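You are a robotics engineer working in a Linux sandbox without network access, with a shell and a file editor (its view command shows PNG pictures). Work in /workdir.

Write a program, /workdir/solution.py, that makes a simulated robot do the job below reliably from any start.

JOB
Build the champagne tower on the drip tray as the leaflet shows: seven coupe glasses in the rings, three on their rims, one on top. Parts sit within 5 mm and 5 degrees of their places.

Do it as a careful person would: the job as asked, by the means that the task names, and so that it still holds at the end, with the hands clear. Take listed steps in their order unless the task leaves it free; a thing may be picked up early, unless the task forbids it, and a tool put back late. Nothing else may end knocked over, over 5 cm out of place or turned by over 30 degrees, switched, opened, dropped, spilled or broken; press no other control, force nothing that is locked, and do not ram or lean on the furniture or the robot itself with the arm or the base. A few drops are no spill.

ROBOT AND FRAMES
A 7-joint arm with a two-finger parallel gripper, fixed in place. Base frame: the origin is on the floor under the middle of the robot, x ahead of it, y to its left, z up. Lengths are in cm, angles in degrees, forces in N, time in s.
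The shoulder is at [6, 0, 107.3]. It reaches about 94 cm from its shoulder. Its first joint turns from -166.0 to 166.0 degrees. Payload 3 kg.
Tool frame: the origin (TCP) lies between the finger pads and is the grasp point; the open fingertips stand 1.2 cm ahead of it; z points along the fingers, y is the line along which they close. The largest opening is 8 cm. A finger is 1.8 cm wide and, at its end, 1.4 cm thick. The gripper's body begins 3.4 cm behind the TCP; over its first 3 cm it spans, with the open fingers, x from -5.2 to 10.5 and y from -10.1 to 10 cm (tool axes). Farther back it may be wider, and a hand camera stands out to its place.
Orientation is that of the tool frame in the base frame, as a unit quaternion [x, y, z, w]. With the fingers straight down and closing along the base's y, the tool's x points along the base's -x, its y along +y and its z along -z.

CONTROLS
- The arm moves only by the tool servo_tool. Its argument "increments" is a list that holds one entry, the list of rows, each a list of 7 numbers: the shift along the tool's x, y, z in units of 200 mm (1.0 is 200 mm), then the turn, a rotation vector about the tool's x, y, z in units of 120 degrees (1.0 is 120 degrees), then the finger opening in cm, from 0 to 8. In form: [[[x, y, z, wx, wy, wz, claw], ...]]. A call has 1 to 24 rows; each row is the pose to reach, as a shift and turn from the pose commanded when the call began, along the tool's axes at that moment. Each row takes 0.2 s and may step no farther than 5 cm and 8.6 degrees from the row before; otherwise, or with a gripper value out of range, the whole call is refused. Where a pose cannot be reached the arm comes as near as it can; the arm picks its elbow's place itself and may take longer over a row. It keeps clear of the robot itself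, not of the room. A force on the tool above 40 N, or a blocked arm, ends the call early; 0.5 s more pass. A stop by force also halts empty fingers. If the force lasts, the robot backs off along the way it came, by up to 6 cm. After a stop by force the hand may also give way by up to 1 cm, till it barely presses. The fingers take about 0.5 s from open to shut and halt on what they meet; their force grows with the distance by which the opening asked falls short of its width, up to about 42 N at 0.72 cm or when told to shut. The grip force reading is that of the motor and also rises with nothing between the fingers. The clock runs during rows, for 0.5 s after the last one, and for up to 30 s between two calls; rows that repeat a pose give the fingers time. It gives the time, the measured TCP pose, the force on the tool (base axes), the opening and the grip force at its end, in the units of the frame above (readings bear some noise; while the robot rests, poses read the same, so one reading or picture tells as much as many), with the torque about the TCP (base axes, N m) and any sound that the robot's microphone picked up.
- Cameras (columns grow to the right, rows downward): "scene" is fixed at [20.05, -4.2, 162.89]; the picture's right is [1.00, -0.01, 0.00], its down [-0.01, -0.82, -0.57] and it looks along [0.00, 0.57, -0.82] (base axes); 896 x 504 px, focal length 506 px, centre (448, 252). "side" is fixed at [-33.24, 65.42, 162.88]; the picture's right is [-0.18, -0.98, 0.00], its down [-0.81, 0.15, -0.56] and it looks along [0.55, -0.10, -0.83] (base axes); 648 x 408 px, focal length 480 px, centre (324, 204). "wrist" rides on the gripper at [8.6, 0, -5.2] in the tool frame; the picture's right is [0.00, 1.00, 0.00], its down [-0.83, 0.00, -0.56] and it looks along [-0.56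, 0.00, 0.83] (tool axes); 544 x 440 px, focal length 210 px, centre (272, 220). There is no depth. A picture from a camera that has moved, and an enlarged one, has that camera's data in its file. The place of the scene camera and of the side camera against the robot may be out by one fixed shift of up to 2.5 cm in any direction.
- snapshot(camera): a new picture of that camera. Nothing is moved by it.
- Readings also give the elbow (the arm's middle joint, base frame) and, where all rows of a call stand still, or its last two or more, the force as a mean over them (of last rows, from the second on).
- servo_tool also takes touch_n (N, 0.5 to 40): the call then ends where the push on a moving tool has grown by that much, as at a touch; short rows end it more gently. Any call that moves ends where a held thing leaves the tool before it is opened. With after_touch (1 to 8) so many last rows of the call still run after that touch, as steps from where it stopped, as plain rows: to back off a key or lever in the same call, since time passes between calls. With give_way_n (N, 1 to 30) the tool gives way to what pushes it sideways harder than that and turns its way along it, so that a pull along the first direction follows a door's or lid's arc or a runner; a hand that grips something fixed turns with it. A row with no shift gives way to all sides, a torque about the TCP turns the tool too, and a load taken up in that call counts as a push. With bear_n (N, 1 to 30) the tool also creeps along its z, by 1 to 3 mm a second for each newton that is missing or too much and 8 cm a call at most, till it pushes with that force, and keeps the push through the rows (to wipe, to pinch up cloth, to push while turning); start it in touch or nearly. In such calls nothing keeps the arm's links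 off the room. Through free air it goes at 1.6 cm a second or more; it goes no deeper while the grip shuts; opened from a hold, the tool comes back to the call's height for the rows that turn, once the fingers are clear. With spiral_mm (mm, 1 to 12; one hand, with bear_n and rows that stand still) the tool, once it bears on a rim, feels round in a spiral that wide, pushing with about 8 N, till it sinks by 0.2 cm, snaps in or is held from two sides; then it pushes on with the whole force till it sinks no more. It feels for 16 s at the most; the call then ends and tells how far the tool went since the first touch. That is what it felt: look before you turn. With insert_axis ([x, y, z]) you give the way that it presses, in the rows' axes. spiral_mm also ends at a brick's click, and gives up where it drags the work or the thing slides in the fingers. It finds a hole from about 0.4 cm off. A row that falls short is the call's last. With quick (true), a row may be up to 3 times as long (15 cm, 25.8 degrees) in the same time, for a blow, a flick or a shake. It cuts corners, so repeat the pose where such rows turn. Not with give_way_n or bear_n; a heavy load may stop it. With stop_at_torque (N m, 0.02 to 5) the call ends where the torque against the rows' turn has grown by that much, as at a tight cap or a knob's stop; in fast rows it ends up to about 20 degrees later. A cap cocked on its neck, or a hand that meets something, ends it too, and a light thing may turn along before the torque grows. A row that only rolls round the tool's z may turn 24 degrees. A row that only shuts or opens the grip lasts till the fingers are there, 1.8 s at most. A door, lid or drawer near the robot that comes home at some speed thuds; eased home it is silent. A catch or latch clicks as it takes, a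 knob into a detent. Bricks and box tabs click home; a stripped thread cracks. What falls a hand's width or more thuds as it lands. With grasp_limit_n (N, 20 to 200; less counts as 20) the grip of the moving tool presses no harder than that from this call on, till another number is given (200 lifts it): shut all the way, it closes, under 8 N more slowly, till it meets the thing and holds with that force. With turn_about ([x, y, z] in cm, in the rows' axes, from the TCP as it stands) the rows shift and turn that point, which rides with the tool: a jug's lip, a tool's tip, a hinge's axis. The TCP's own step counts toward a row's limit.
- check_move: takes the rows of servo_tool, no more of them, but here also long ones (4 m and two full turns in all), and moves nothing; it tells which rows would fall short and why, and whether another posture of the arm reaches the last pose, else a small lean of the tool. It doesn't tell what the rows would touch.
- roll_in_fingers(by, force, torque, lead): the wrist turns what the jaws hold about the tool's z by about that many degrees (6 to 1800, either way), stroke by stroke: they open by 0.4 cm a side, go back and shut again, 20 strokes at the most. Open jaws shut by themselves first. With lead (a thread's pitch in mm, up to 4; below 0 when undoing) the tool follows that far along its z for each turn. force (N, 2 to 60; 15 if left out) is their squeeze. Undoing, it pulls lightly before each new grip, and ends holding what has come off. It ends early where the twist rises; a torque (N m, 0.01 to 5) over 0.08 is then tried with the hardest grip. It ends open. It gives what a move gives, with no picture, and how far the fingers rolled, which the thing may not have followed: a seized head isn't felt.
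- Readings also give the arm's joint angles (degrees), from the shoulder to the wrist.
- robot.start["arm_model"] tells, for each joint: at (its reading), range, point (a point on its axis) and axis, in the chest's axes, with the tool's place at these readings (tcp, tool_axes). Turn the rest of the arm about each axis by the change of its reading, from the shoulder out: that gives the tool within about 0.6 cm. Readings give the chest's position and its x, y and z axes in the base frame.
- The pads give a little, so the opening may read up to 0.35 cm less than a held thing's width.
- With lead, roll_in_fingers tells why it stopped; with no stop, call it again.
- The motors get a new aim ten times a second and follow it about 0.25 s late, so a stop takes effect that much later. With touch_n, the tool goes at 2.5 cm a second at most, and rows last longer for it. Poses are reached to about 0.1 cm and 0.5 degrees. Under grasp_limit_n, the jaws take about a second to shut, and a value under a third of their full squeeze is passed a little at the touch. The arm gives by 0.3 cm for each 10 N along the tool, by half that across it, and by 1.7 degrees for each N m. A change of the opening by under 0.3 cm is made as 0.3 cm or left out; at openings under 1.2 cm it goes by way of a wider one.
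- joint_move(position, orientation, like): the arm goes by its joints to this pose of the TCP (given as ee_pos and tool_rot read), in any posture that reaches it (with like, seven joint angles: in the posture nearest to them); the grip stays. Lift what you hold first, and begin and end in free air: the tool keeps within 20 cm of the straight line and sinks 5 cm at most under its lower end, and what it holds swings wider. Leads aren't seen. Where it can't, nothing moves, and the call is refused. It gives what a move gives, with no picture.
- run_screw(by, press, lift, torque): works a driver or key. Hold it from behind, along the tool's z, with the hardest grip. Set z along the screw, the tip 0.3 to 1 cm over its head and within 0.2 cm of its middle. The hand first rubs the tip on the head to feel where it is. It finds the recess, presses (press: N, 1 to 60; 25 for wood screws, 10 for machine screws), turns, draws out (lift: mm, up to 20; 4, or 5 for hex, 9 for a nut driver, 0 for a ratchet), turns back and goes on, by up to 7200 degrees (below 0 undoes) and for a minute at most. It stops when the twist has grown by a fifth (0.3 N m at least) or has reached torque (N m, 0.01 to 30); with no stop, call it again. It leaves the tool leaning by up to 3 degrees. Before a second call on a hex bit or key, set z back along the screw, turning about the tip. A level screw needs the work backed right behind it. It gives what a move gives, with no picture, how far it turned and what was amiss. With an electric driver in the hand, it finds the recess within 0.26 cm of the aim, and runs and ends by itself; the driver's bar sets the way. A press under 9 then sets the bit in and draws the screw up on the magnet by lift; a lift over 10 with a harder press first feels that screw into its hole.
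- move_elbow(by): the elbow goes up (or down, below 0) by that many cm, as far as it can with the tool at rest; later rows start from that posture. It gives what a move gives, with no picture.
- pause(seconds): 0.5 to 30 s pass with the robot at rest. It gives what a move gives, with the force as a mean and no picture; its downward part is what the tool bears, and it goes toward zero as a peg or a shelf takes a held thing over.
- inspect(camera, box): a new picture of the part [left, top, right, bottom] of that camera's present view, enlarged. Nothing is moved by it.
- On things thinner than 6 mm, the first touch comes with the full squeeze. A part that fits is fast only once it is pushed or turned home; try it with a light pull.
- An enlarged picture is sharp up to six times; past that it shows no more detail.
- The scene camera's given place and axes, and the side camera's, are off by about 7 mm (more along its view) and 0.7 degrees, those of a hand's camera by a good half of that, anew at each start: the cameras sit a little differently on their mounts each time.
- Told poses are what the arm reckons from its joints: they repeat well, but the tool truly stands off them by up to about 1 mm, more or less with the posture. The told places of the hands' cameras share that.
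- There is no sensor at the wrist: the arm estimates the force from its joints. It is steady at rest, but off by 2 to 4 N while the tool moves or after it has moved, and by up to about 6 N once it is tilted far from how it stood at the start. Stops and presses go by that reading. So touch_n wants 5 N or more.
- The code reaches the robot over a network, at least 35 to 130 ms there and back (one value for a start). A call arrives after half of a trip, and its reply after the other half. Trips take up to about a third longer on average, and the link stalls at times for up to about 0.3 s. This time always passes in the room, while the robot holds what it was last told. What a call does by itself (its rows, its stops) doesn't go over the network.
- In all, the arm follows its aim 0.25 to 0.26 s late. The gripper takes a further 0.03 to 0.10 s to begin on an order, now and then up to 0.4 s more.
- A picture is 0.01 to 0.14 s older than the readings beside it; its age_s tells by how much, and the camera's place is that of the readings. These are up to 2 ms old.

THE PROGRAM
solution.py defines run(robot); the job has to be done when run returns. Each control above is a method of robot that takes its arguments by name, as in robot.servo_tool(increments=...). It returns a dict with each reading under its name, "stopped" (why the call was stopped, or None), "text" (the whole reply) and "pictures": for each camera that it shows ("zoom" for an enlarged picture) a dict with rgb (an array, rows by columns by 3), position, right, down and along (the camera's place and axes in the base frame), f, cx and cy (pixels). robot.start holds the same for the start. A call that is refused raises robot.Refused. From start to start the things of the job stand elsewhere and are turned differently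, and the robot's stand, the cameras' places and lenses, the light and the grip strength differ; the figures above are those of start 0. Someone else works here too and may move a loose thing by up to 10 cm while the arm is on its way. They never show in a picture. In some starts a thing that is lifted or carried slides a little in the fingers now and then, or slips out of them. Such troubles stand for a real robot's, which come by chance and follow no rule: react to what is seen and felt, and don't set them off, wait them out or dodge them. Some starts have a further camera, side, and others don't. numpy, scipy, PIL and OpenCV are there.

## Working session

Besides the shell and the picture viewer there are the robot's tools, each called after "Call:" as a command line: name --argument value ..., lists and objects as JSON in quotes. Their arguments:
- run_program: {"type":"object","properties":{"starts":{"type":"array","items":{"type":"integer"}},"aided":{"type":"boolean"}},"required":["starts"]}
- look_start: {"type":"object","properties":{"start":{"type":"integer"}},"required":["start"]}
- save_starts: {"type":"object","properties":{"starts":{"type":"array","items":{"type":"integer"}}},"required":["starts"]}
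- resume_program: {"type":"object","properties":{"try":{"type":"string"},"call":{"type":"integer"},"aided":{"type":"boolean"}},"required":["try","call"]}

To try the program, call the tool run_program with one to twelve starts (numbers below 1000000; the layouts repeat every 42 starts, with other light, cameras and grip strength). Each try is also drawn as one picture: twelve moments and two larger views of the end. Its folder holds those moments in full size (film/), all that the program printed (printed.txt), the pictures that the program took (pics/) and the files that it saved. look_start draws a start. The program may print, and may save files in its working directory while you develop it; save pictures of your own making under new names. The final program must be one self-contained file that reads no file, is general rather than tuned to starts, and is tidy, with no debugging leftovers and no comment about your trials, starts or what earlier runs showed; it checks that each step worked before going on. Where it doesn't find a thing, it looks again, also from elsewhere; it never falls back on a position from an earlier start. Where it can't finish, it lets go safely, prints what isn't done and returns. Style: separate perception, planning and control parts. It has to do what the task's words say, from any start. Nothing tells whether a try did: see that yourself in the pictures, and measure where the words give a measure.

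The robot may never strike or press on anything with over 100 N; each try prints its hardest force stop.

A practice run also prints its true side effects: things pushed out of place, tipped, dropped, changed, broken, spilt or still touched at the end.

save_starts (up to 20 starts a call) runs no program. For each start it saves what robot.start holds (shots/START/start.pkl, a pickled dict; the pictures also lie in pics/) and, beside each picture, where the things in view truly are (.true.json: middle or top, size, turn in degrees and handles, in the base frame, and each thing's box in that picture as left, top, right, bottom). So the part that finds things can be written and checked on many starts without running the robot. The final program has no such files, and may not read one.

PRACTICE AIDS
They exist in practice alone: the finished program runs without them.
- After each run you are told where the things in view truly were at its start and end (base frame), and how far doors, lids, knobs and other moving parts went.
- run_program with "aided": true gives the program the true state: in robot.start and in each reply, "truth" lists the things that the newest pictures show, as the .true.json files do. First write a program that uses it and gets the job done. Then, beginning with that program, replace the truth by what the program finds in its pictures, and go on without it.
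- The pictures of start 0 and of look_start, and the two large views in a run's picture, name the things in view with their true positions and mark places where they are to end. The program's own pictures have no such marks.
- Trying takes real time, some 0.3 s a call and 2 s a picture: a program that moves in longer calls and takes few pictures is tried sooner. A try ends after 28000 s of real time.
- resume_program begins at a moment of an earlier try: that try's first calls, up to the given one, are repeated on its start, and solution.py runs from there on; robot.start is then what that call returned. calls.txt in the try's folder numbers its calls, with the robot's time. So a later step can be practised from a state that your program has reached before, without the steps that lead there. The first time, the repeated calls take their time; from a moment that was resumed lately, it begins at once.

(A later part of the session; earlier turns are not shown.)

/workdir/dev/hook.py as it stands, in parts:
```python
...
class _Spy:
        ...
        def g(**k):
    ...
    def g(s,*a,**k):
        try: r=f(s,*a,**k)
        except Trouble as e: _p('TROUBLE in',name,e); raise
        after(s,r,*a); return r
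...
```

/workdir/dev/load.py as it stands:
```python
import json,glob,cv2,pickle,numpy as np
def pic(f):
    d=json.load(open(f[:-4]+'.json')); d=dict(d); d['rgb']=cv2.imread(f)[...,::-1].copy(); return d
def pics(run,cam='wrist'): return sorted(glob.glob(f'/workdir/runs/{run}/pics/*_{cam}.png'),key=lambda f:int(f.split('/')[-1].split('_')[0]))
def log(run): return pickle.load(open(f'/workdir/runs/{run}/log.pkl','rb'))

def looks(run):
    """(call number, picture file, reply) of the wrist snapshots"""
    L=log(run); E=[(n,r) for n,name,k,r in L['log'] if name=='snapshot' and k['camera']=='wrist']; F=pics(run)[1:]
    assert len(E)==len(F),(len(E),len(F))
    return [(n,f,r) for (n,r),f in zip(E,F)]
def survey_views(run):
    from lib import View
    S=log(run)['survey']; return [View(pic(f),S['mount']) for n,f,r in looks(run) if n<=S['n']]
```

```bash
cd /workdir && awk -F'[][]' '($2>=723 && $2<=834) || $2>=940' runs/018_start53/dev.txt | grep -v "joint_move\|move_elbow\|FALLEN\|leaflet" | cut -c1-190 | head -64
```

```text
[723]   touch False 0.82 [-1.6, -0.1, -1.5]
[725]   held d [-0.03  0.04  0.05] tilt 1.5 sup 0.68 err [-0.39  1.81  0.1 ] tilt 22 w 7.03
[727]   touch False 0.85 [-2.8, -1.3, -2.3]
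[727] TROUBLE in place the glass does not sit down in its place
[741] TOWER [0, 1, 2, 3, 4, 5, 6] astray [] tray [np.True_, np.True_, np.True_]
[741]    sup 0:88/93/82 1:78/97/87 2:60/95/93 3:78/98/93 4:100/75/92 5:100/60/68 6:100/77/77 7:12/18/0 8:8/10/23 9:8/10/0 10:12/10/15
[741]    off [0.07 0.05 0.1  0.   0.05 0.07 0.08]
[795] PLAN 7 slot Grip(side=0, lean=0) [46.59 27.01 74.02] r49 -> [36.75 40.65 83.32] psi [226. 227.] ease [1. 1.]
[800]   see [-0.06  0.07  0.  ] tilt 0.0 err [-0.07  0.08  0.02] tilt 0
[803]   grip 7.22 18.6 [22.8, 18.0, 9.9, 139.3, -7.5, 23.2, -41.0]
[805]   held d [-0.04  0.03 -0.07] tilt 0.6 sup 0.92 err [-0.    0.08 -0.05] tilt 0 w 7.22
[808]   held d [-0.06 -0.    0.06] tilt 0.5 sup 0.95 err [-0.08  0.08 -0.03] tilt 0 w 7.22
[811]   touch True 0.01 [0.7, -1.5, -0.4]
[814]   placed off [-0.03 -0.06  0.  ] 0.0 target err [-0.05  0.15  0.02] tilt 0
[814] PLAN 8 slot Grip(side=0, lean=0) [53.28 34.95 74.02] r59 -> [31.35 46.   83.32] psi [224. 224.] ease [1. 1.]
[819]   see [-0.03  0.04  0.  ] tilt 0.0 err [-0.05  0.09  0.02] tilt 0
[822]   grip 7.1 17.7 [24.3, 29.9, 11.9, 118.5, -10.9, 32.5, -36.0]
[825]   held d [-0.06  0.06 -0.07] tilt 0.2 sup 1.00 err [-0.06  0.09 -0.02] tilt 0 w 7.1
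[828]   held d [ 0.06 -0.01  0.03] tilt 0.5 sup 0.97 err [-0.03  0.05  0.03] tilt 0 w 7.1
[831]   touch True -0.01 [0.3, 0.7, 1.1]
[834]   placed off [-0.   -0.03  0.  ] 0.0 target err [-0.05  0.1   0.02] tilt 0
[834] TIP 7.5 [10.82 52.8  74.02] 345.0
[940]   placed off [ 0.23 -0.1   0.  ] 0.0 target err [-0.1   0.07  0.02] tilt 0
[940] PLAN 9 slot Grip(side=0, lean=0) [44.88  6.39 74.02] r39 -> [29.42 38.65 83.32] psi [171. 171.] ease [0.99 1.  ]
[946]   see [-0.08  0.01  0.  ] tilt 0.0 err [0.01 0.   0.02] tilt 0
[949]   grip 7.22 17.5 [8.8, 7.5, 0.4, 156.9, -1.2, 15.7, 10.4]
[952]   held d [ 0.03  0.02 -0.01] tilt 0.5 sup 0.83 err [0.   0.1  0.03] tilt 0 w 7.22
[955]   held d [ 0.01  0.05 -0.  ] tilt 0.6 sup 0.80 err [-0.02  0.12 -0.01] tilt 0 w 7.22
[958]   touch True -0.04 [1.6, 0.6, 0.1]
[961]   placed off [-0.   -0.02  0.  ] 0.0 target err [0.02 0.15 0.02] tilt 0
[971] TOWER [0, 1, 2, 3, 4, 5, 6, 9] astray [array([37.21, 39.81, 83.32])] tray [np.True_, np.True_, np.True_]
[971]    sup 0:35/42/27 1:53/75/55 2:50/73/47 3:53/58/72 4:75/52/73 5:97/57/50 6:78/55/53 7:70/82/93 8:17/25/10 9:87/97/88 10:18/15/20
[971]    off [0.07 0.05 0.1  0.   0.05 0.07 0.08 0.02]
[981] TOWER [0, 1, 2, 3, 4, 5, 6, 9] astray [array([37.19, 39.8 , 83.32])] tray [np.True_, np.True_, np.True_]
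[981]    sup 0:28/37/25 1:48/73/50 2:52/73/43 3:57/60/75 4:78/48/73 5:93/55/52 6:82/48/52 7:63/82/88 8:18/25/12 9:83/97/88 10:25/13/22
[981]    off [0.07 0.05 0.1  0.   0.05 0.07 0.08 0.02]
[1145] PLAN 8 slot Grip(side=0, lean=0) [37.19 39.8  83.32] r51 -> [36.75 40.65 83.32] psi [173. 172.] ease [1. 1.]
[1150]   see [-0.    0.62  0.02] tilt 3.2 err [ 0.02  0.17 -0.06] tilt 3
[1152] TROUBLE in pick the fingers met something above the glass
[1164] TOWER [0, 1, 2, 3, 4, 5, 6, 9] astray [array([37.2 , 39.85, 83.32])] tray [np.True_, np.True_, np.True_]
[1164]    sup 0:30/37/27 1:50/75/58 2:48/73/50 3:60/60/75 4:80/45/72 5:93/57/50 6:78/55/47 7:67/82/93 8:18/25/15 9:88/95/83 10:23/17/20
[1164]    off [0.07 0.05 0.1  0.   0.05 0.07 0.08 0.02]
[1327] PLAN 8 slot Grip(side=0, lean=0) [37.2  39.85 83.32] r51 -> [36.75 40.65 83.32] psi [288. 287.] ease [1. 1.]
[1332]   see [-0.14  0.53  0.08] tilt 3.4 err [-0.07  0.02 -0.  ] tilt 3
[1335]   grip 7.18 18.7 [2.4, 10.8, 49.0, 135.5, -13.7, 38.0, -98.1]
[1337]   held d [-0.02 -0.06 -0.06] tilt 3.2 sup 1.00 err [-0.13  0.03 -0.02] tilt 3 w 7.18
[1340]   held d [-2.11  1.27  0.54] tilt 17.0 sup 0.83 err [-0.14 -0.02 -0.02] tilt 18 w 7.1
[1343]   touch True -0.06 [1.0, -1.6, 1.9]
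[1346]   placed off [-0.02  0.01  0.  ] 0.0 target err [-0.05 -0.05  0.02] tilt 0
[1346] PLAN 9 slot Grip(side=0, lean=0) [15.61 64.64 74.02] r65 -> [31.35 46.   83.32] psi [223. 224.] ease [1. 1.]
[1352]   see [-0.05 -0.08  0.  ] tilt 0.0 err [-0.04  0.06  0.02] tilt 0
[1355]   grip 7.22 18.4 [80.7, 37.6, 1.0, 103.3, -0.9, 38.9, -43.0]
[1358]   held d [ 0.01  0.06 -0.02] tilt 0.5 sup 0.97 err [-0.08  0.07 -0.05] tilt 1 w 7.22
[1360] stop: stopped in row 9: the held thing left the tool; the commanded pose is now the measured one [31.39, 46.43, 95.56] [0.4, -3.0, -0.1] 5.99
[1360] TROUBLE in place the glass has slipped out of the fingers
[1372] TOWER [0, 1, 2, 3, 4, 5, 6, 7] astray [array([29.22, 38.07, 83.32]), array([31.22, 46.22, 83.32])] tray [np.True_, np.True_, np.True_]
[1372]    sup 0:30/37/18 1:47/72/53 2:57/75/48 3:42/60/70 4:35/43/78 5:77/48/33 6:80/47/35 7:63/88/93 8:75/63/58 9:85/90/70 10:12/17/22
[1372]    off [0.07 0.05 0.1  0.   0.05 0.07 0.08 0.02]
[1546] PLAN 8 slot Grip(side=0, lean=0) [31.22 46.22 83.32] r53 -> [31.35 46.   83.32] psi [224. 224.] ease [1. 1.]
[1551]   see [0.08 0.01 0.  ] tilt 0.0 err [0.01 0.03 0.02] tilt 0
[1551] PLAN 9 slot Grip(side=0, lean=0) [29.22 38.07 83.32] r45 -> [29.42 38.65 83.32] psi [171. 171.] ease [1. 1.]
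[1556]   see [0.03 0.11 0.  ] tilt 0.0 err [-0.05  0.07  0.02] tilt 0
[1558] TROUBLE in pick the fingers met something above the glass
[1571] TOWER [0, 1, 2, 3, 4, 5, 6, 7, 8] astray [array([29.21, 38.08, 83.32])] tray [np.True_, np.True_, np.True_]
```

```bash
cd /workdir && awk -F'[][]' '($2>834 && $2<=940)' runs/018_start53/dev.txt | grep "TOWER\|sup 0\|joint_move\|off" | cut -c1-170; python - <<'E'
import sys; sys.path.insert(0,'dev')
from load import *
L=log('018_start53')['log']; last=None
for n,name,k,r in L:
    if 830<n<1800 and r.get('truth'):
        s=sorted((tuple(g['centre']),g['tilt']) for g in r['truth'] if 'glass' in g['name'] and g['centre'][2]>85 and np.hypot(g['centre'][0]-32.5,g['centre'][1]-41.7)<10)
        if s!=last and s: print(n,name,r.get('ee_pos'),r.get('joint angles') if 920<n<945 else '',s); last=s
E
```

```text
[854] TOWER [0, 1, 2, 3, 4, 5, 6, 7, 8] astray [] tray [np.True_, np.True_, np.True_]
[854]    sup 0:55/58/25 1:77/97/75 2:55/78/42 3:58/62/73 4:65/58/77 5:82/55/32 6:100/82/72 7:73/92/87 8:83/73/87 9:18/23/13 10:15/25/15
[854]    off [0.07 0.05 0.1  0.   0.05 0.07 0.08 0.06 0.03]
[878] joint_move [56.2, -14.7, 0.1, 110.9, -8.3, 49.7, -165.1]
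[885] joint_move [85.3, -57.2, -0.2, 140.5, -9.4, 62.7, -164.3]
[889] joint_move [42.9, -57.0, -0.8, 140.0, -10.0, 63.5, -163.6]
[899] joint_move [2.2, -57.2, -1.4, 140.3, -11.0, 63.1, -163.1]
[931]   held d [-0.16  0.1   0.04] tilt 1.2 sup 0.50 err [-0.15  0.09  0.03] tilt 0 w 7.03
[934]   held d [ 0.01 -0.05 -0.01] tilt 0.9 sup 0.48 err [-0.16  0.04  0.04] tilt 0 w 7.03
[940]   placed off [ 0.23 -0.1   0.  ] 0.0 target err [-0.1   0.07  0.02] tilt 0
831 servo_tool [31.33, 46.01, 91.29]  [((31.4, 45.9, 87.7), 0), ((36.8, 40.5, 87.7), 0)]
936 servo_tool [15.94, 64.24, 83.11] [15.3, 68.1, 61.4, 112.8, -25.3, 22.9, -69.5] [((32.4, 45.6, 87.7), 0), ((37.1, 40.3, 87.7), 0)]
937 servo_tool [15.93, 64.31, 82.52] [15.7, 68.7, 60.9, 112.5, -25.5, 22.6, -69.8] [((32.8, 45.4, 87.7), 0), ((37.2, 40.0, 87.8), 4)]
951 servo_tool [29.24, 38.62, 102.27]  [((29.2, 38.6, 98.6), 0), ((32.8, 45.4, 87.7), 0), ((37.2, 40.0, 87.8), 4)]
953 servo_tool [29.36, 38.52, 102.24]  [((29.4, 38.6, 98.6), 0), ((32.8, 45.4, 87.7), 0), ((37.2, 40.0, 87.8), 4)]
954 servo_tool [29.41, 38.51, 93.33]  [((29.4, 38.5, 89.7), 0), ((32.8, 45.4, 87.7), 0), ((37.2, 40.0, 87.8), 4)]
957 servo_tool [29.39, 38.48, 91.94]  [((29.4, 38.5, 88.3), 0), ((32.8, 45.4, 87.7), 0), ((37.2, 40.0, 87.8), 4)]
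958 servo_tool [29.44, 38.5, 91.33]  [((29.4, 38.5, 87.7), 0), ((32.8, 45.4, 87.7), 0), ((37.2, 40.0, 87.8), 3)]
1152 servo_tool [37.3, 39.91, 93.33]  [((29.5, 38.6, 87.7), 0), ((32.8, 45.4, 87.7), 0), ((37.2, 40.1, 87.8), 3)]
1336 servo_tool [36.75, 40.65, 102.46]  [((29.5, 38.6, 87.7), 0), ((32.8, 45.4, 87.7), 0), ((36.7, 40.8, 98.8), 3)]
1338 servo_tool [36.85, 40.64, 102.45]  [((29.5, 38.6, 87.7), 0), ((32.8, 45.4, 87.7), 0), ((36.9, 40.7, 98.8), 0)]
1339 servo_tool [36.85, 40.67, 93.43]  [((29.4, 38.6, 87.7), 0), ((30.5, 47.1, 87.7), 0), ((35.9, 41.3, 90.1), 18)]
1341 servo_tool [37.04, 40.57, 93.31]  [((29.4, 38.6, 87.7), 0), ((30.5, 47.1, 87.7), 0), ((36.9, 40.6, 89.8), 1)]
1342 servo_tool [36.92, 40.62, 91.85]  [((29.4, 38.6, 87.7), 0), ((30.5, 47.1, 87.7), 0), ((36.8, 40.7, 88.3), 1)]
1343 servo_tool [36.9, 40.62, 91.23]  [((29.4, 38.6, 87.7), 0), ((30.5, 47.1, 87.7), 0), ((36.8, 40.7, 87.7), 0)]
1357 servo_tool [31.31, 45.96, 102.37]  [((29.4, 38.6, 87.7), 0), ((30.5, 47.1, 87.7), 0), ((31.4, 45.8, 98.8), 1), ((36.8, 40.7, 87.7), 0)]
1359 servo_tool [31.3, 46.08, 102.34]  [((29.4, 38.6, 87.7), 0), ((30.5, 47.1, 87.7), 0), ((31.4, 45.9, 98.7), 1), ((36.8, 40.7, 87.7), 0)]
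1360 servo_tool [31.39, 46.43, 95.56]  [((29.3, 38.1, 87.7), 0), ((31.3, 46.2, 87.7), 0), ((31.4, 46.1, 94.3), 3), ((36.9, 40.5, 87.7), 0)]
1361 servo_tool [31.29, 46.44, 95.72]  [((29.3, 38.1, 87.7), 0), ((31.3, 46.2, 87.7), 0), ((31.4, 46.2, 94.3), 3), ((36.9, 40.5, 87.7), 0)]
1558 servo_tool [29.26, 38.21, 93.98]  [((29.3, 38.1, 87.7), 0), ((31.4, 46.3, 94.3), 4), ((31.4, 46.4, 87.7), 0), ((36.9, 40.5, 87.7), 0)]
1738 servo_tool [29.26, 38.05, 91.34]  [((29.3, 38.1, 87.7), 0), ((31.4, 46.3, 94.3), 3), ((31.4, 46.4, 87.7), 0), ((36.9, 40.5, 87.7), 0)]
1740 servo_tool [29.44, 38.68, 102.26]  [((29.5, 38.7, 98.6), 0), ((31.4, 46.3, 94.3), 4), ((31.4, 46.4, 87.7), 0), ((36.9, 40.5, 87.7), 0)]
1742 servo_tool [29.46, 38.55, 102.36]  [((29.5, 38.6, 98.7), 0), ((31.4, 46.3, 94.3), 4), ((31.4, 46.4, 87.7), 0), ((36.9, 40.5, 87.7), 0)]
1743 servo_tool [29.46, 38.61, 93.34]  [((29.5, 38.7, 89.7), 0), ((31.4, 46.3, 94.3), 4), ((31.4, 46.4, 87.7), 0), ((36.9, 40.5, 87.7), 0)]
1746 servo_tool [29.43, 38.57, 91.98]  [((29.5, 38.6, 88.3), 0), ((31.4, 46.3, 94.3), 3), ((31.4, 46.4, 87.7), 0), ((36.9, 40.5, 87.7), 0)]
1747 servo_tool [29.44, 38.59, 91.35]  [((29.5, 38.7, 87.7), 0), ((31.3, 46.2, 94.3), 4), ((31.4, 46.4, 87.7), 0), ((36.9, 40.5, 87.7), 0)]
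```

```bash
cd /workdir; ls; ls dev src; wc -l src/*.py; cat build.sh
```

```text
build.sh
dev
mont.py
pics
runs
shots
solution.py
src
start0
survey.py
v
dev:
base.py
draw.py
ed.py
exp_tip.py
geom.py
hook.py
lib.py
load.py
map.py
rect.py
src_017
sum.py
survey_main.py
t_carve.py
t_fall.py
t_fall2.py
t_find.py
t_held.py
t_held2.py
t_kin.py
t_leaf.py
t_plan.py
t_pool.py
t_right.py
t_room.py
t_tilt.py
t_tray.py
truth.py
why.py

src:
0_head.py
1_perception.py
2_poses.py
3a_kin.py
3b_plan.py
4_control.py
5_job.py
  149 src/0_head.py
  474 src/1_perception.py
   59 src/2_poses.py
   50 src/3a_kin.py
  275 src/3b_plan.py
  107 src/4_control.py
  368 src/5_job.py
 1482 total
#!/bin/bash
cd /workdir; cat src/*.py > dev/lib.py
if [ "$1" = final ]; then cp dev/lib.py solution.py; else cat dev/lib.py dev/hook.py > solution.py; fi
python -m pyflakes solution.py 2>/dev/null; python -c "import ast;ast.parse(open('solution.py').read())"; wc -l solution.py
```

```bash
cd /workdir; cat src/0_head.py src/1_perception.py
```

```text
"""Build a champagne tower of eleven coupes (7 + 3 + 1) on the drip tray.

Perception fits the tray's rings and the glasses' gold rims in the pictures and carves out the
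free room; planning picks slots, grips and ways; control moves the arm and checks every step.
Lengths are in cm and angles in degrees. A glass's place is the middle of its foot's underside.
"""
from collections import Counter
from contextlib import suppress
from dataclasses import dataclass, field
from functools import cached_property

import cv2
import numpy as np
from scipy import ndimage
from scipy.optimize import least_squares
from scipy.spatial.transform import Rotation

UP = np.array([0.0, 0.0, 1.0])

GLASS_HEIGHT = 8.8
GLASS_RADIUS = 3.65
GOLD_HEIGHT = 8.72          # middle line of the gold band
GOLD_RADIUS = 3.53
FOOT_RADIUS = 2.92
FOOT_EDGE = 0.1             # height of the foot's outline
WALL_FLARE = 7.0            # slope of the bowl's wall at the rim
WALL_RADIUS = 3.45

TRAY_RADIUS = 12.9          # heights of the tray count from the table
TRAY_HEIGHT = 1.9
TRAY_FLOOR = 0.5
RING_TOP = 0.93
RING_RADIUS = 3.37
RING_PITCH = 7.6

LEAFLET_WIDTH = 42.0
LEAFLET_DEPTH = 19.5
LEAFLET_HEIGHT = 26.5
LEAFLET_SLOPE = 2.0         # rise of its face for each cm back

TALLEST = 30.0              # room left over the table for things not seen yet
HANGING_DEPTH = 10.0        # room left for things that hang on the wall
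HANGING_ABOVE = 17.0
ROOM_HALF = 70              # how far from the tray the room is mapped
ROOM_HEIGHT = 70


class Trouble(Exception):
    """A step did not work as planned."""


class Slip(Trouble):
    def __init__(self):
        super().__init__("the glass has slipped out of the fingers")


def unit(angle):
    """Level unit vectors with the given headings."""
    a = np.radians(angle)
    return np.stack([np.cos(a), np.sin(a), np.zeros_like(a)], -1)


def heading(vector):
    return np.degrees(np.arctan2(vector[..., 1], vector[..., 0]))


def level_distance(a, b):
    return np.linalg.norm((np.asarray(a) - b)[..., :2], axis=-1)


def without(feet, foot):
    return [other for other in feet if np.linalg.norm(other - foot) > 2.0]


def stands_on(upper, lower):
    return abs(upper[2] - lower[2] - GLASS_HEIGHT) < 1.0 and level_distance(upper, lower) < 1.5 * GLASS_RADIUS


def off_tray(foot, tray):
    return level_distance(foot, tray.centre) > TRAY_RADIUS + 2.0


def wrap(angle, period=360.0):
    return (angle + period / 2) % period - period / 2


def turn(rotation_vector):
    return Rotation.from_rotvec(np.array(rotation_vector, float), degrees=True).as_matrix()


def turning(start, end):
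    """The shortest turn from one direction to another."""
    pivot = np.cross(start, end)
    length = np.linalg.norm(pivot)
    return turn(pivot / (length + 1e-12) * np.degrees(np.arctan2(length, start @ end)))


def turn_vector(matrix):
    return Rotation.from_matrix(matrix).as_rotvec(degrees=True)


@dataclass(frozen=True, eq=False)
class Tray:
    centre: np.ndarray      # on the table
    yaw: float              # heading of one outer ring

    def rings(self):
        return self.centre + np.vstack([np.zeros(3), RING_PITCH * unit(self.yaw + 60.0 * np.arange(6))])


@dataclass(frozen=True, eq=False)
class Leaflet:
    edge: np.ndarray        # middle of its front edge on the table
    yaw: float              # heading of one who reads it


@dataclass(frozen=True, eq=False)
class Glass:
    foot: np.ndarray
    axis: np.ndarray = field(default_factory=UP.copy)

    @cached_property
    def axes(self):
        """The shortest turn from upright."""
        return turning(UP, self.axis)

    @property
    def tilt(self):
        return float(np.degrees(np.arccos(np.clip(self.axis[2], -1, 1))))

    @property
    def fallen(self):
        return self.tilt > 35.0

    @property
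    def top(self):
        return self.foot + GLASS_HEIGHT * self.axis

    @property
    def plumb_foot(self):
        """The foot of an upright glass with the same rim."""
        return self.top - GLASS_HEIGHT * UP


def stand_ins(fallen, tray):
    """Feet of upright glasses that together take up the room of the fallen ones."""
    return [np.array([*(glass.foot + height * glass.axis)[:2], tray.centre[2]])
            for glass in fallen for height in (1.5, GLASS_HEIGHT - 2.0)]


# ---------------------------------------------------------------------------------------------
# Perception
# ---------------------------------------------------------------------------------------------

class View:
    """A picture with its camera. The mount is the camera's shift and turn from its told pose."""

    def __init__(self, picture, mount=None):
        self.rgb = np.asarray(picture["rgb"], np.float32)
        self.told_place = np.array(picture["position"], float)
        self.told_axes = np.column_stack([picture["right"], picture["down"], picture["along"]])
        self.focal = float(picture["f"])
        self.middle = np.array([picture["cx"], picture["cy"]], float)
        self.size = np.array(self.rgb.shape[1::-1])
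        self.remount(np.zeros(6) if mount is None else mount)

    def remount(self, mount):
        self.place = self.told_place + self.told_axes @ mount[:3]
        self.axes = self.told_axes @ turn(mount[3:])

    def project(self, points):
        """Pixels of points, and the pixels that one cm covers there (NaN behind the camera)."""
        local = (points - self.place) @ self.axes
        scale = self.focal / np.where(local[..., 2] > 1.0, local[..., 2], np.nan)
        return self.middle + local[..., :2] * scale[..., None], scale

    def sample(self, image, points, outside=0.0):
        """The image's values at a two-dimensional array of points."""
        pixels = np.nan_to_num(self.project(points)[0] - 0.5, nan=-9.0).astype(np.float32)
        return cv2.remap(image.astype(np.float32), np.clip(pixels, -9, 9999), None, cv2.INTER_LINEAR,
                         borderValue=outside)

    def box(self, points, border):
        """The part of the picture that holds the points."""
        pixels = self.project(points)[0].reshape(-1, 2)
        low = np.clip(np.nanmin(pixels, 0) - border, 0, self.size - 32)
        high = np.clip(np.nanmax(pixels, 0) + border, low + 32, self.size)
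        return [int(v) for v in (*low, *high)]

    @property
    def green(self):
        return self.rgb[..., 1]

    @property
    def gold(self):
        return self.rgb[..., 1] - self.rgb[..., 2]

    @cached_property
    def gold_lines(self):
        return np.clip((thin_lines(cv2.GaussianBlur(self.gold, (0, 0), 0.6), 9) - 6) / 14, 0, 1)

    @cached_property
    def teal(self):
        red, green, blue = np.moveaxis(cv2.GaussianBlur(self.rgb, (0, 0), 1.0) + 8, 2, 0)
        return np.log((green + blue) / (2 * red))

    @property
    def copper(self):
        red, green, blue = np.moveaxis(cv2.GaussianBlur(self.rgb, (0, 0), 0.8), 2, 0)
        redness = (red - green) / (red + 20)
        return (redness > 0.14) & (green - blue > -0.1 * (red - green)) & (green - blue < 0.9 * (red - green))


def plane(centre, half, step):
    """A level square grid of points."""
    ticks = step * np.arange(-round(half / step), round(half / step) + 1)
    x, y = np.meshgrid(ticks, ticks, indexing="ij")
    return centre + np.dstack([x, y, np.zeros_like(x)])


def band(inner, outer, step):
    """A kernel that averages over a ring-shaped band."""
    radius = np.linalg.norm(plane(np.zeros(3), outer + step, step), axis=2)
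    kernel = np.clip(np.minimum(radius - inner, outer - radius) / step + 0.5, 0, 1)
    return (kernel / kernel.sum()).astype(np.float32)


def average(image, kernel):
    return cv2.filter2D(image, -1, kernel, borderType=cv2.BORDER_CONSTANT)


def thin_lines(image, width):
    return cv2.morphologyEx(np.ascontiguousarray(image), cv2.MORPH_TOPHAT,
                            cv2.getStructuringElement(cv2.MORPH_ELLIPSE, (width, width)))


def circle(centre, radius, axis=UP, count=60):
    return centre + radius * unit(np.arange(count) * 360.0 / count) @ turning(UP, axis).T


class Trace:
    """Where a picture shows the lines that are expected near some circles."""

    def __init__(self, view, image, circles, reach, contrast):
        pixels, scale = view.project(circles)
        along = np.roll(pixels, -1, -2) - np.roll(pixels, 1, -2)
        normal = np.stack([along[..., 1], -along[..., 0]], -1)
        normal /= np.linalg.norm(normal, axis=-1, keepdims=True) + 1e-9
        pixels, normal, scale = pixels.reshape(-1, 2), normal.reshape(-1, 2), scale.ravel()
        offsets = np.linspace(-reach, reach, 41)
        spots = pixels[:, None] + (normal * scale[:, None])[:, None] * offsets[:, None] - 0.5
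        spots = np.nan_to_num(spots, nan=-9.0)
        profiles = ndimage.map_coordinates(image, [spots[..., 1], spots[..., 0]], order=1, cval=np.nan)
        self.in_view = ~np.isnan(profiles).any(1)
        profiles = np.nan_to_num(profiles)
        index = np.arange(len(offsets))
        peak = profiles[:, 5:-5].argmax(1)[:, None] + 5
        top = np.take_along_axis(profiles, peak, 1)
        base = np.maximum(np.where(index < peak, profiles, np.inf).min(1),
                          np.where(index > peak, profiles, np.inf).min(1))[:, None]
        excess = profiles - (base + 0.3 * (top - base))
        run = np.cumsum(excess <= 0, 1)
        weight = np.clip(excess, 0, 0.2 * np.abs(top - base)) * (run == np.take_along_axis(run, peak, 1))
        shift = weight @ offsets / (weight.sum(1) + 1e-9)
        self.view = view
        self.found = self.in_view & ((top - base)[:, 0] > contrast)
        self.pixels = (pixels + normal * (shift * scale)[:, None])[self.found]
        self.normal = (normal / scale[:, None])[self.found]

    def errors(self, circles):
        """How far, in cm across the line of sight, the circles lie from what was found."""
        pixels = self.view.project(circles)[0].reshape(-1, 2)[self.found]
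        return np.nan_to_num(((pixels - self.pixels) * self.normal).sum(1), nan=5.0)

    def support(self, circles, within=0.08):
        """The share of the circles that the picture confirms."""
        return np.sum(np.abs(self.errors(circles)) < within) / len(self.found)


def solve(errors, start, scale):
    return least_squares(errors, start, loss="cauchy", f_scale=scale, max_nfev=30).x


def ring_circles(tray):
    return np.array([circle(c + RING_TOP * UP, RING_RADIUS) for c in tray.rings()])


def spot_tray(view, around, half, heights):
    """A rough place of the tray from its copper wall: (score, centre on the table)."""
    step, copper, best = 0.5, view.copper, (0.0, None)
    wall, outside, inside = band(11.2, 12.6, step), band(13.8, 15.5, step), band(0.0, 9.5, step)
    for height in heights:
        grid = plane(np.array([around[0], around[1], height + 0.7 * TRAY_HEIGHT]), half, step)
        seen = view.sample(copper, grid)
        score = (average(seen, wall) - average(seen, outside)) * (average(seen, inside) < 0.6)
        cell = np.unravel_index(score.argmax(), score.shape)
        if score[cell] > best[0]:
            best = (float(score[cell]), np.array([*grid[cell][:2], height]))
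    return best


def match_rings(view, centre, heights):
    """The best match of the seven rings near a rough centre, sought along the line of sight."""
    step, best = 0.15, (-1.0, None)
    lines = np.clip(thin_lines(view.green, 7) / 40, 0, 1)
    yaws = np.arange(0.0, 60.0, 1.5)
    shifts = np.rint(RING_PITCH * unit(yaws[:, None] + 60.0 * np.arange(6))[..., :2] / step).astype(int)
    kernel = band(RING_RADIUS - 0.2, RING_RADIUS + 0.2, step)
    for height in heights:
        middle = view.place + (centre - view.place) * (height - view.place[2]) / (centre[2] - view.place[2])
        grid = plane(middle + RING_TOP * UP, 14.0, step)
        fit = average(view.sample(lines, grid), kernel)
        low, high = len(grid) // 2 - 15, len(grid) // 2 + 16
        for yaw, ring_shifts in zip(yaws, shifts):
            score = fit[low:high, low:high] + sum(fit[low + i:high + i, low + j:high + j] for i, j in ring_shifts)
            i, j = np.unravel_index(score.argmax(), score.shape)
            if score[i, j] > best[0]:
                best = (score[i, j], Tray(grid[low + i, low + j] - RING_TOP * UP, yaw))
    return best[1]


def fit_tray(views, guesses, mount=None, free_height=True):
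    """Refine the tray from a guess for each view and, if a mount is given, the camera's mount with it.

    Gives the tray, the mount and the share of the rings that the views confirm.
    """
    def unpack(values):
        if mount is not None:
            for view in views:
                view.remount(values[4:])
        return ring_circles(Tray(values[:3], values[3]))

    def errors(values):
        circles = unpack(values)
        pull = [0.05 * values[4:], [0.0 if free_height else 30 * (values[2] - first.centre[2])]]
        return np.concatenate([trace.errors(circles) for trace in traces] + pull)

    first = guesses[0]
    values = np.concatenate([first.centre, [first.yaw], [] if mount is None else mount])
    expected = [ring_circles(Tray(guess.centre, first.yaw + wrap(guess.yaw - first.yaw, 60.0))) for guess in guesses]
    for reach, scale in ((0.8, 0.3), (0.6, 0.1), (0.45, 0.04)):
        traces = [Trace(view, view.green, circles, reach, 18) for view, circles in zip(views, expected)]
        values = solve(errors, values, scale)
        expected = [unpack(values)] * len(views)
    return Tray(values[:3], values[3]), values[4:], np.mean([trace.support(expected[0]) for trace in traces])


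def find_tray(view, around, half, heights):
    """The tray in a picture of the hand camera, or None."""
    _, centre = spot_tray(view, around, half, heights)
    if centre is None:
        return None
    free_height = len(heights) > 1
    tray = match_rings(view, centre, centre[2] + (np.arange(-3.0, 3.1, 0.6) if free_height else np.zeros(1)))
    tray, _, support = fit_tray([view], [tray], free_height=free_height)
    return tray if support > 0.45 else None


def tray_in_place(view, tray):
    circles = ring_circles(tray)
    trace = Trace(view, view.green, circles, 0.45, 18)
    return trace.support(circles, 0.2) > 0.38 * trace.in_view.mean()


def gold_circle(glass):
    return circle(glass.foot + GOLD_HEIGHT * glass.axis, GOLD_RADIUS, glass.axis)


def fit_standing(view, foot, reach=0.9):
    """Refine the place of a glass that stands upright at a known height: (foot, support)."""
    def rim(values):
        return gold_circle(Glass(np.append(values, foot[2])))

    values = np.array(foot[:2])
    for span, scale in ((reach, 0.2), (0.5, 0.05)):
        trace = Trace(view, view.gold, rim(values), span, 12)
        if trace.found.sum() < 10:
            return foot, 0.0
        values = solve(lambda v: trace.errors(rim(v)), values, scale)
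    return np.append(values, foot[2]), trace.support(rim(values), 0.12)


def find_foot(view, glass):
    """The middle of the pale disc that shows near where the glass's foot is expected, or None."""
    step, half = 0.05, 16
    level = plane(FOOT_EDGE * UP, FOOT_RADIUS + 1.2, step)
    grid = glass.foot + level @ glass.axes.T
    image, corner = view.sample(view.green, grid), len(grid) // 2 - half

    def shade(radius, spoke):
        i, j = corner + np.rint(radius * spoke[:2] / step).astype(int)
        return image[i:i + 2 * half + 1, j:j + 2 * half + 1]

    rises = [np.min([shade(FOOT_RADIUS - inset, spoke) for inset in (0.08, 0.3, 0.55)], 0)
             - shade(FOOT_RADIUS + 0.08, spoke) for spoke in unit(np.arange(0.0, 360.0, 5.0))]
    votes = ndimage.gaussian_filter(np.clip(np.array(rises) / 30, 0, 1).mean(0), 0.7)
    i, j = np.unravel_index(votes.argmax(), votes.shape)
    rival = np.where(np.hypot(*np.ogrid[-i:len(votes) - i, -j:len(votes) - j]) > 0.35 / step, votes, 0).max()
    return grid[corner + i, corner + j] if votes[i, j] > 1.3 * rival else None


def fit_glass(view, guess):
    """Place and tilt of a glass seen from close by, from its rim and its foot: (glass, support)."""
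    def unpack(values):
        axis = turn([values[3], values[4], 0.0]) @ guess.axis
        return Glass(guess.top + values[:3] - GLASS_HEIGHT * axis, axis)

    def errors(values):
        glass = unpack(values)
        parts = [rim.errors(gold_circle(glass)), np.repeat(0.4 * values[:2], 20), 0.002 * values[3:]]
        if foot is not None:
            pixels, scale = view.project(np.array([glass.foot + FOOT_EDGE * glass.axis, foot]))
            parts.append(np.repeat(0.5 * (pixels[0] - pixels[1]) / scale[0], 60))
        return np.concatenate(parts)

    values, foot = np.zeros(5), None
    for scale in (0.15, 0.1, 0.05):
        rim = Trace(view, view.gold, gold_circle(unpack(values)), 0.5, 15)
        if rim.found.sum() < 20:
            return guess, 0.0
        values = solve(errors, values, scale)
        foot = find_foot(view, unpack(values))
    return unpack(values), rim.support(gold_circle(unpack(values)), 0.1)


def see_glass(view, guess):
    """A glass that is about as guessed, seen from close by, or None."""
    if guess.fallen:
        glass, support = fit_rim([view], guess, 0.5)
        return glass if support > 0.35 else None
    foot, support = fit_standing(view, guess.foot)
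    tilted, tilted_support = fit_glass(view, Glass(foot))
    if tilted.tilt > 1.5 and tilted_support > 0.45:
        return tilted
    return Glass(foot) if support > 0.45 else None


def follow_held(view, guess, hinge):
    """A held glass, which may have sunk in the fingers or swung about the hinge: (glass, support)."""
    fits = [fit_glass(view, guess)]
    if fits[0][1] < 0.6:
        axes = [turn(angle * hinge) @ guess.axis for angle in (0, 8, -8, 16, -16, 25, -25)]
        fits += [fit_glass(view, Glass(guess.top - drop * UP - GLASS_HEIGHT * axis, axis))
                 for axis in axes for drop in (0.0, 0.5, 1.0, 1.5)]
    return max(fits, key=lambda fit: fit[1] + 0.1 * (fit is fits[0]))


def spot_glasses(views, tray, around, half, least):
    """Rough feet of glasses on the table, from the gold rims in the views that show each one best."""
    step, scores = 0.25, []
    grid = plane(np.array([*around[:2], tray.centre[2]]), half, step)
    rim, inside = band(GOLD_RADIUS - 0.15, GOLD_RADIUS + 0.15, step), band(1.5, GOLD_RADIUS - 0.9, step)
    for view in views:
        seen = view.sample(view.gold_lines, grid + GOLD_HEIGHT * UP)
        scores.append(average(cv2.dilate(seen, np.ones((2, 2))), rim) - average(seen, inside))
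    score = np.sort(scores, 0)[-3:].mean(0)
    peaks = (score > least) & (score == ndimage.maximum_filter(score, 21)) & off_tray(grid, tray)
    return grid[peaks][np.argsort(-score[peaks])][:20]


def find_glasses(views, tray, around, half, support):
    """The feet of the upright glasses on the table whose rims the best views confirm with this support."""
    feet = []
    for guess in spot_glasses(views, tray, around, half, 0.4):
        fits = sorted((fit_standing(view, guess, 0.6) for view in views), key=lambda fit: -fit[1])[:3]
        if np.mean([fit[1] for fit in fits]) > support and all(level_distance(guess, foot) > 6 for foot in feet):
            feet.append(np.median([fit[0] for fit in fits], 0))
    return feet


def spot_fallen(views, tray, feet, colour):
    """Rough glasses that lie with the edge of the foot on the table, the likeliest first.

    The stem and the bowl of such a glass hide the table from all views, and the room round them is seen free.
    """
    step, border = 0.4, 26
    grid, masks = plane(tray.centre, 60.0, step), [bare_table(view, colour) for view in views]
    free = np.array([np.sort([view.sample(mask, grid + z * UP) for view, mask in zip(views, masks)], 0)[-2:].mean(0)
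                     for z in step * np.arange(32)])
    for foot in feet:
        free[:, level_distance(grid, foot) < FOOT_RADIUS] = 1.0
    free, size = np.pad(free, [(0, 0), (border, border), (border, border)]), len(grid)

    def share_free(glass, rings):
        points = np.vstack([circle(glass.foot + height * glass.axis, radius, glass.axis, 6) for height, radius in rings])
        cells = np.rint(points[points[:, 2] > 0.5] / step).astype(int) + [border, border, 0]
        return sum(free[k, i:i + size, j:j + size] for i, j, k in cells) / len(cells)

    shapes = [Glass(FOOT_RADIUS * np.sin(tilt) * UP - GLASS_HEIGHT * axis * [1, 1, 0], axis)
              for tilt in np.radians([85.0, 77.0, 69.0, 61.0])
              for axis in np.sin(tilt) * unit(np.arange(0.0, 360.0, 7.5)) + np.cos(tilt) * UP]
    scores = [share_free(shape, [(-1.2, 1.0), (2.0, 1.9), (3.6, 2.2), (7.8, 4.6), (10.0, 2.0)])
              - 1.5 * share_free(shape, [(1.0, 0.2), (3.0, 0.2), (6.3, 1.9), (8.0, 3.0)]) for shape in shapes]
    score, best = np.max(scores, 0), np.argmax(scores, 0)
    peaks = (score == ndimage.maximum_filter(score, 25)) & (score > 0.5)
    order = np.argsort(-score[peaks])
    return [Glass(centre + shapes[index].foot, shapes[index].axis)
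            for centre, index in zip(grid[peaks][order], best[peaks][order])]


def fit_rim(views, guess, trust=0.05):
    """Place and tilt of a glass from its rim in several views: (glass, support in the best of them)."""
    def unpack(values):
        axis = turn(values[3:]) @ guess.axis
        return Glass(guess.top + values[:3] - GLASS_HEIGHT * axis, axis)

    def errors(values):
        rim = gold_circle(unpack(values))
        return np.concatenate([trace.errors(rim) for trace in traces] + [trust * values[:3], 0.1 * trust * values[3:]])

    values = np.zeros(6)
    for reach, scale in ((0.8, 0.2), (0.6, 0.1), (0.5, 0.05)):
        traces = [Trace(view, view.gold, gold_circle(unpack(values)), reach, 12) for view in views]
        values = solve(errors, values, scale)
    glass = unpack(values)
    return glass, np.mean(sorted(trace.support(gold_circle(glass), 0.12) for trace in traces)[-3:])


def see_fallen(views, rough):
    """A fallen glass near a rough one, from enlarged views, or None."""
    glass, support = max((fit_rim(views, Glass(rough.foot + shift * rough.axis, turn(swing * UP) @ rough.axis))
                          for shift in (0.0, -0.6, -1.2, 0.6) for swing in (0.0, -8.0, 8.0)), key=lambda fit: fit[1])
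    return glass if support > 0.4 and glass.fallen else None


def table_colour(views, tray):
    """The bluish green of the table top beside the tray."""
    around = np.array([circle(tray.centre, TRAY_RADIUS + gap) for gap in (2.0, 3.0, 4.0)])
    return float(np.nanpercentile([view.sample(view.teal, around, np.nan) for view in views], 60))


def bare_table(view, colour):
    return cv2.erode((np.abs(view.teal - colour - 0.03) < 0.11).astype(np.uint8), np.ones((3, 3)))


def find_leaflet(views, tray, colour):
    """The leaflet near the tray: a patch of table that no picture shows bare, with paper over it."""
    step, best = 0.5, (0.45, None)
    grid = plane(tray.centre, 55.0, step)
    bare = np.max([view.sample(bare_table(view, colour), grid) for view in views], 0)
    along, back = np.meshgrid(np.arange(-40, 40.1, step), np.arange(TRAY_RADIUS - 3, 40, step), indexing="ij")
    width, margin, depth = round(LEAFLET_WIDTH / step), 4, 12
    for yaw in np.arange(0.0, 360.0, 1.0):
        cells = (along[..., None] * unit(yaw - 90.0) + back[..., None] * unit(yaw) + 55.0) / step
        sums = cv2.integral(ndimage.map_coordinates(bare, [cells[..., 0], cells[..., 1]], order=1))

        def mean(left, right, near, far):
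            i, j = np.ogrid[margin:len(sums) - width - margin, margin:sums.shape[1] - depth]
            total = sums[i + right, j + far] - sums[i + left, j + far] - sums[i + right, j + near] + sums[i + left, j + near]
            return total / (right - left) / (far - near)

        sides = mean(-margin, 0, 0, depth) + mean(width, width + margin, 0, depth)
        score = 0.6 * mean(0, width, -margin, 0) + 0.2 * sides - 2 * mean(0, width, 0, depth)
        i, j = np.unravel_index(score.argmax(), score.shape)
        if score[i, j] > best[0]:
            edge = (along[i + margin, 0] + LEAFLET_WIDTH / 2) * unit(yaw - 90.0) + back[0, j + margin] * unit(yaw)
            best = (score[i, j], Leaflet(tray.centre + edge, yaw))
    return best[1]


def table_edges(bare, leaflet):
    """The straight edges of the table from its bare points: (direction to the wall, near depth, far depth)."""
    ticks, best = np.arange(-70.0, 40.1, 0.25), (0.0, None)
    for normal in unit(leaflet.yaw + np.arange(-10.0, 10.1, 0.5)):
        counts = np.histogram((bare - leaflet.edge) @ normal, ticks)[0].astype(float)
        rise = ndimage.gaussian_filter1d(counts, 4.0, order=1)
        if rise.max() > best[0]:
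            far = np.where(np.abs(ticks[1:] - LEAFLET_DEPTH - 6.0) < 6.0, rise, np.inf).argmin()
            best = (rise.max(), (normal, *(leaflet.edge @ normal + ticks[[rise.argmax(), far]])))
    return best[1]


def map_room(views, tray, leaflet, feet, colour):
    """Which 1 cm cells over the table are taken by things other than glasses.

    A cell is free once a picture shows the bare table behind it. Of the other cells those count
    that stand on a patch which is never seen bare, or join one and hide the table from several views.
    The wall begins at the table's far edge, and room is left for what hangs on it.
    """
    grid, levels = plane(tray.centre, ROOM_HALF, 1.0), np.arange(5.0, TALLEST + 0.5)
    masks = [bare_table(view, colour) for view in views]
    fingers = ndimage.binary_dilation(~np.any(masks, 0), iterations=9)
    masks = [np.where(fingers, 0.5, mask) for mask in masks]
    bare = ndimage.binary_opening(np.max([view.sample(mask, grid) for view, mask in zip(views, masks)], 0) > 0.9)
    normal, near, far = table_edges(grid[bare], leaflet)
    bare &= (grid @ normal > near) & (grid @ normal < far)
    free, hiding = np.zeros((2, *bare.shape, len(levels)), int)
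    for view, mask in zip(views, masks):
        height = view.place[2] - tray.centre[2]
        for index, level in enumerate(levels[levels < height - 1]):
            seen = view.sample(mask, grid + level * UP, np.nan)
            behind = view.place + (grid - view.place) * height / (height - level) - grid[0, 0]
            free[..., index] += seen > 0.9
            hiding[..., index] += (seen < 0.1) & ndimage.map_coordinates(bare, [behind[..., 0], behind[..., 1]], order=0)
    along, back = np.abs((grid - leaflet.edge) @ unit(leaflet.yaw - 90.0)), (grid - leaflet.edge) @ unit(leaflet.yaw)
    known = (along < LEAFLET_WIDTH / 2 + 3) & (back > -3) & (back < LEAFLET_DEPTH)
    known |= (level_distance(grid, tray.centre) < TRAY_RADIUS + 2) | (grid @ normal < near + 1.0)
    for foot in feet:
        known |= level_distance(grid, foot) < GLASS_RADIUS + 1.2
    standing = (free == 0) & ndimage.binary_opening(~bare & ~known)[..., None]
    solid = ndimage.binary_propagation(standing, mask=standing | (free == 0) & (hiding >= 3) & ~known[..., None])
    paper = np.clip((back + 0.5) * LEAFLET_SLOPE, 0, LEAFLET_HEIGHT) * (along < LEAFLET_WIDTH / 2 + 0.5)
    heights = np.maximum(np.where(solid, levels + 0.5, 0.0).max(2), paper * (back < LEAFLET_DEPTH))
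    z = np.arange(ROOM_HEIGHT)
    return (z <= heights[..., None]) | ((grid @ normal)[..., None] > far - HANGING_DEPTH * (z > HANGING_ABOVE))


def agreed_foot(views, guess, votes):
    """The foot of a glass near the guess if so many views agree on it, else None."""
    feet = [foot for foot, support in (fit_standing(view, guess) for view in views) if support > 0.4]
    agreeing = [foot for foot in feet if level_distance(foot, np.median(feet, 0)) < 0.3]
    return np.mean(agreeing, 0) if len(agreeing) >= votes else None


def follow_glasses(view, feet, foot, tray):
    """The feet once more, after a look at one of them. Glasses near it that have been moved get their new places."""
    moved = [seen for seen in find_glasses([view], tray, foot, 24.0, 0.55)
             if all(level_distance(seen, other) > 1.0 for other in feet)]
    if moved and fit_standing(view, foot, 0.6)[1] < 0.35:
        feet = without(feet, foot)
    for seen in moved:
        feet = without(feet, seen) + [seen]
    return feet
```

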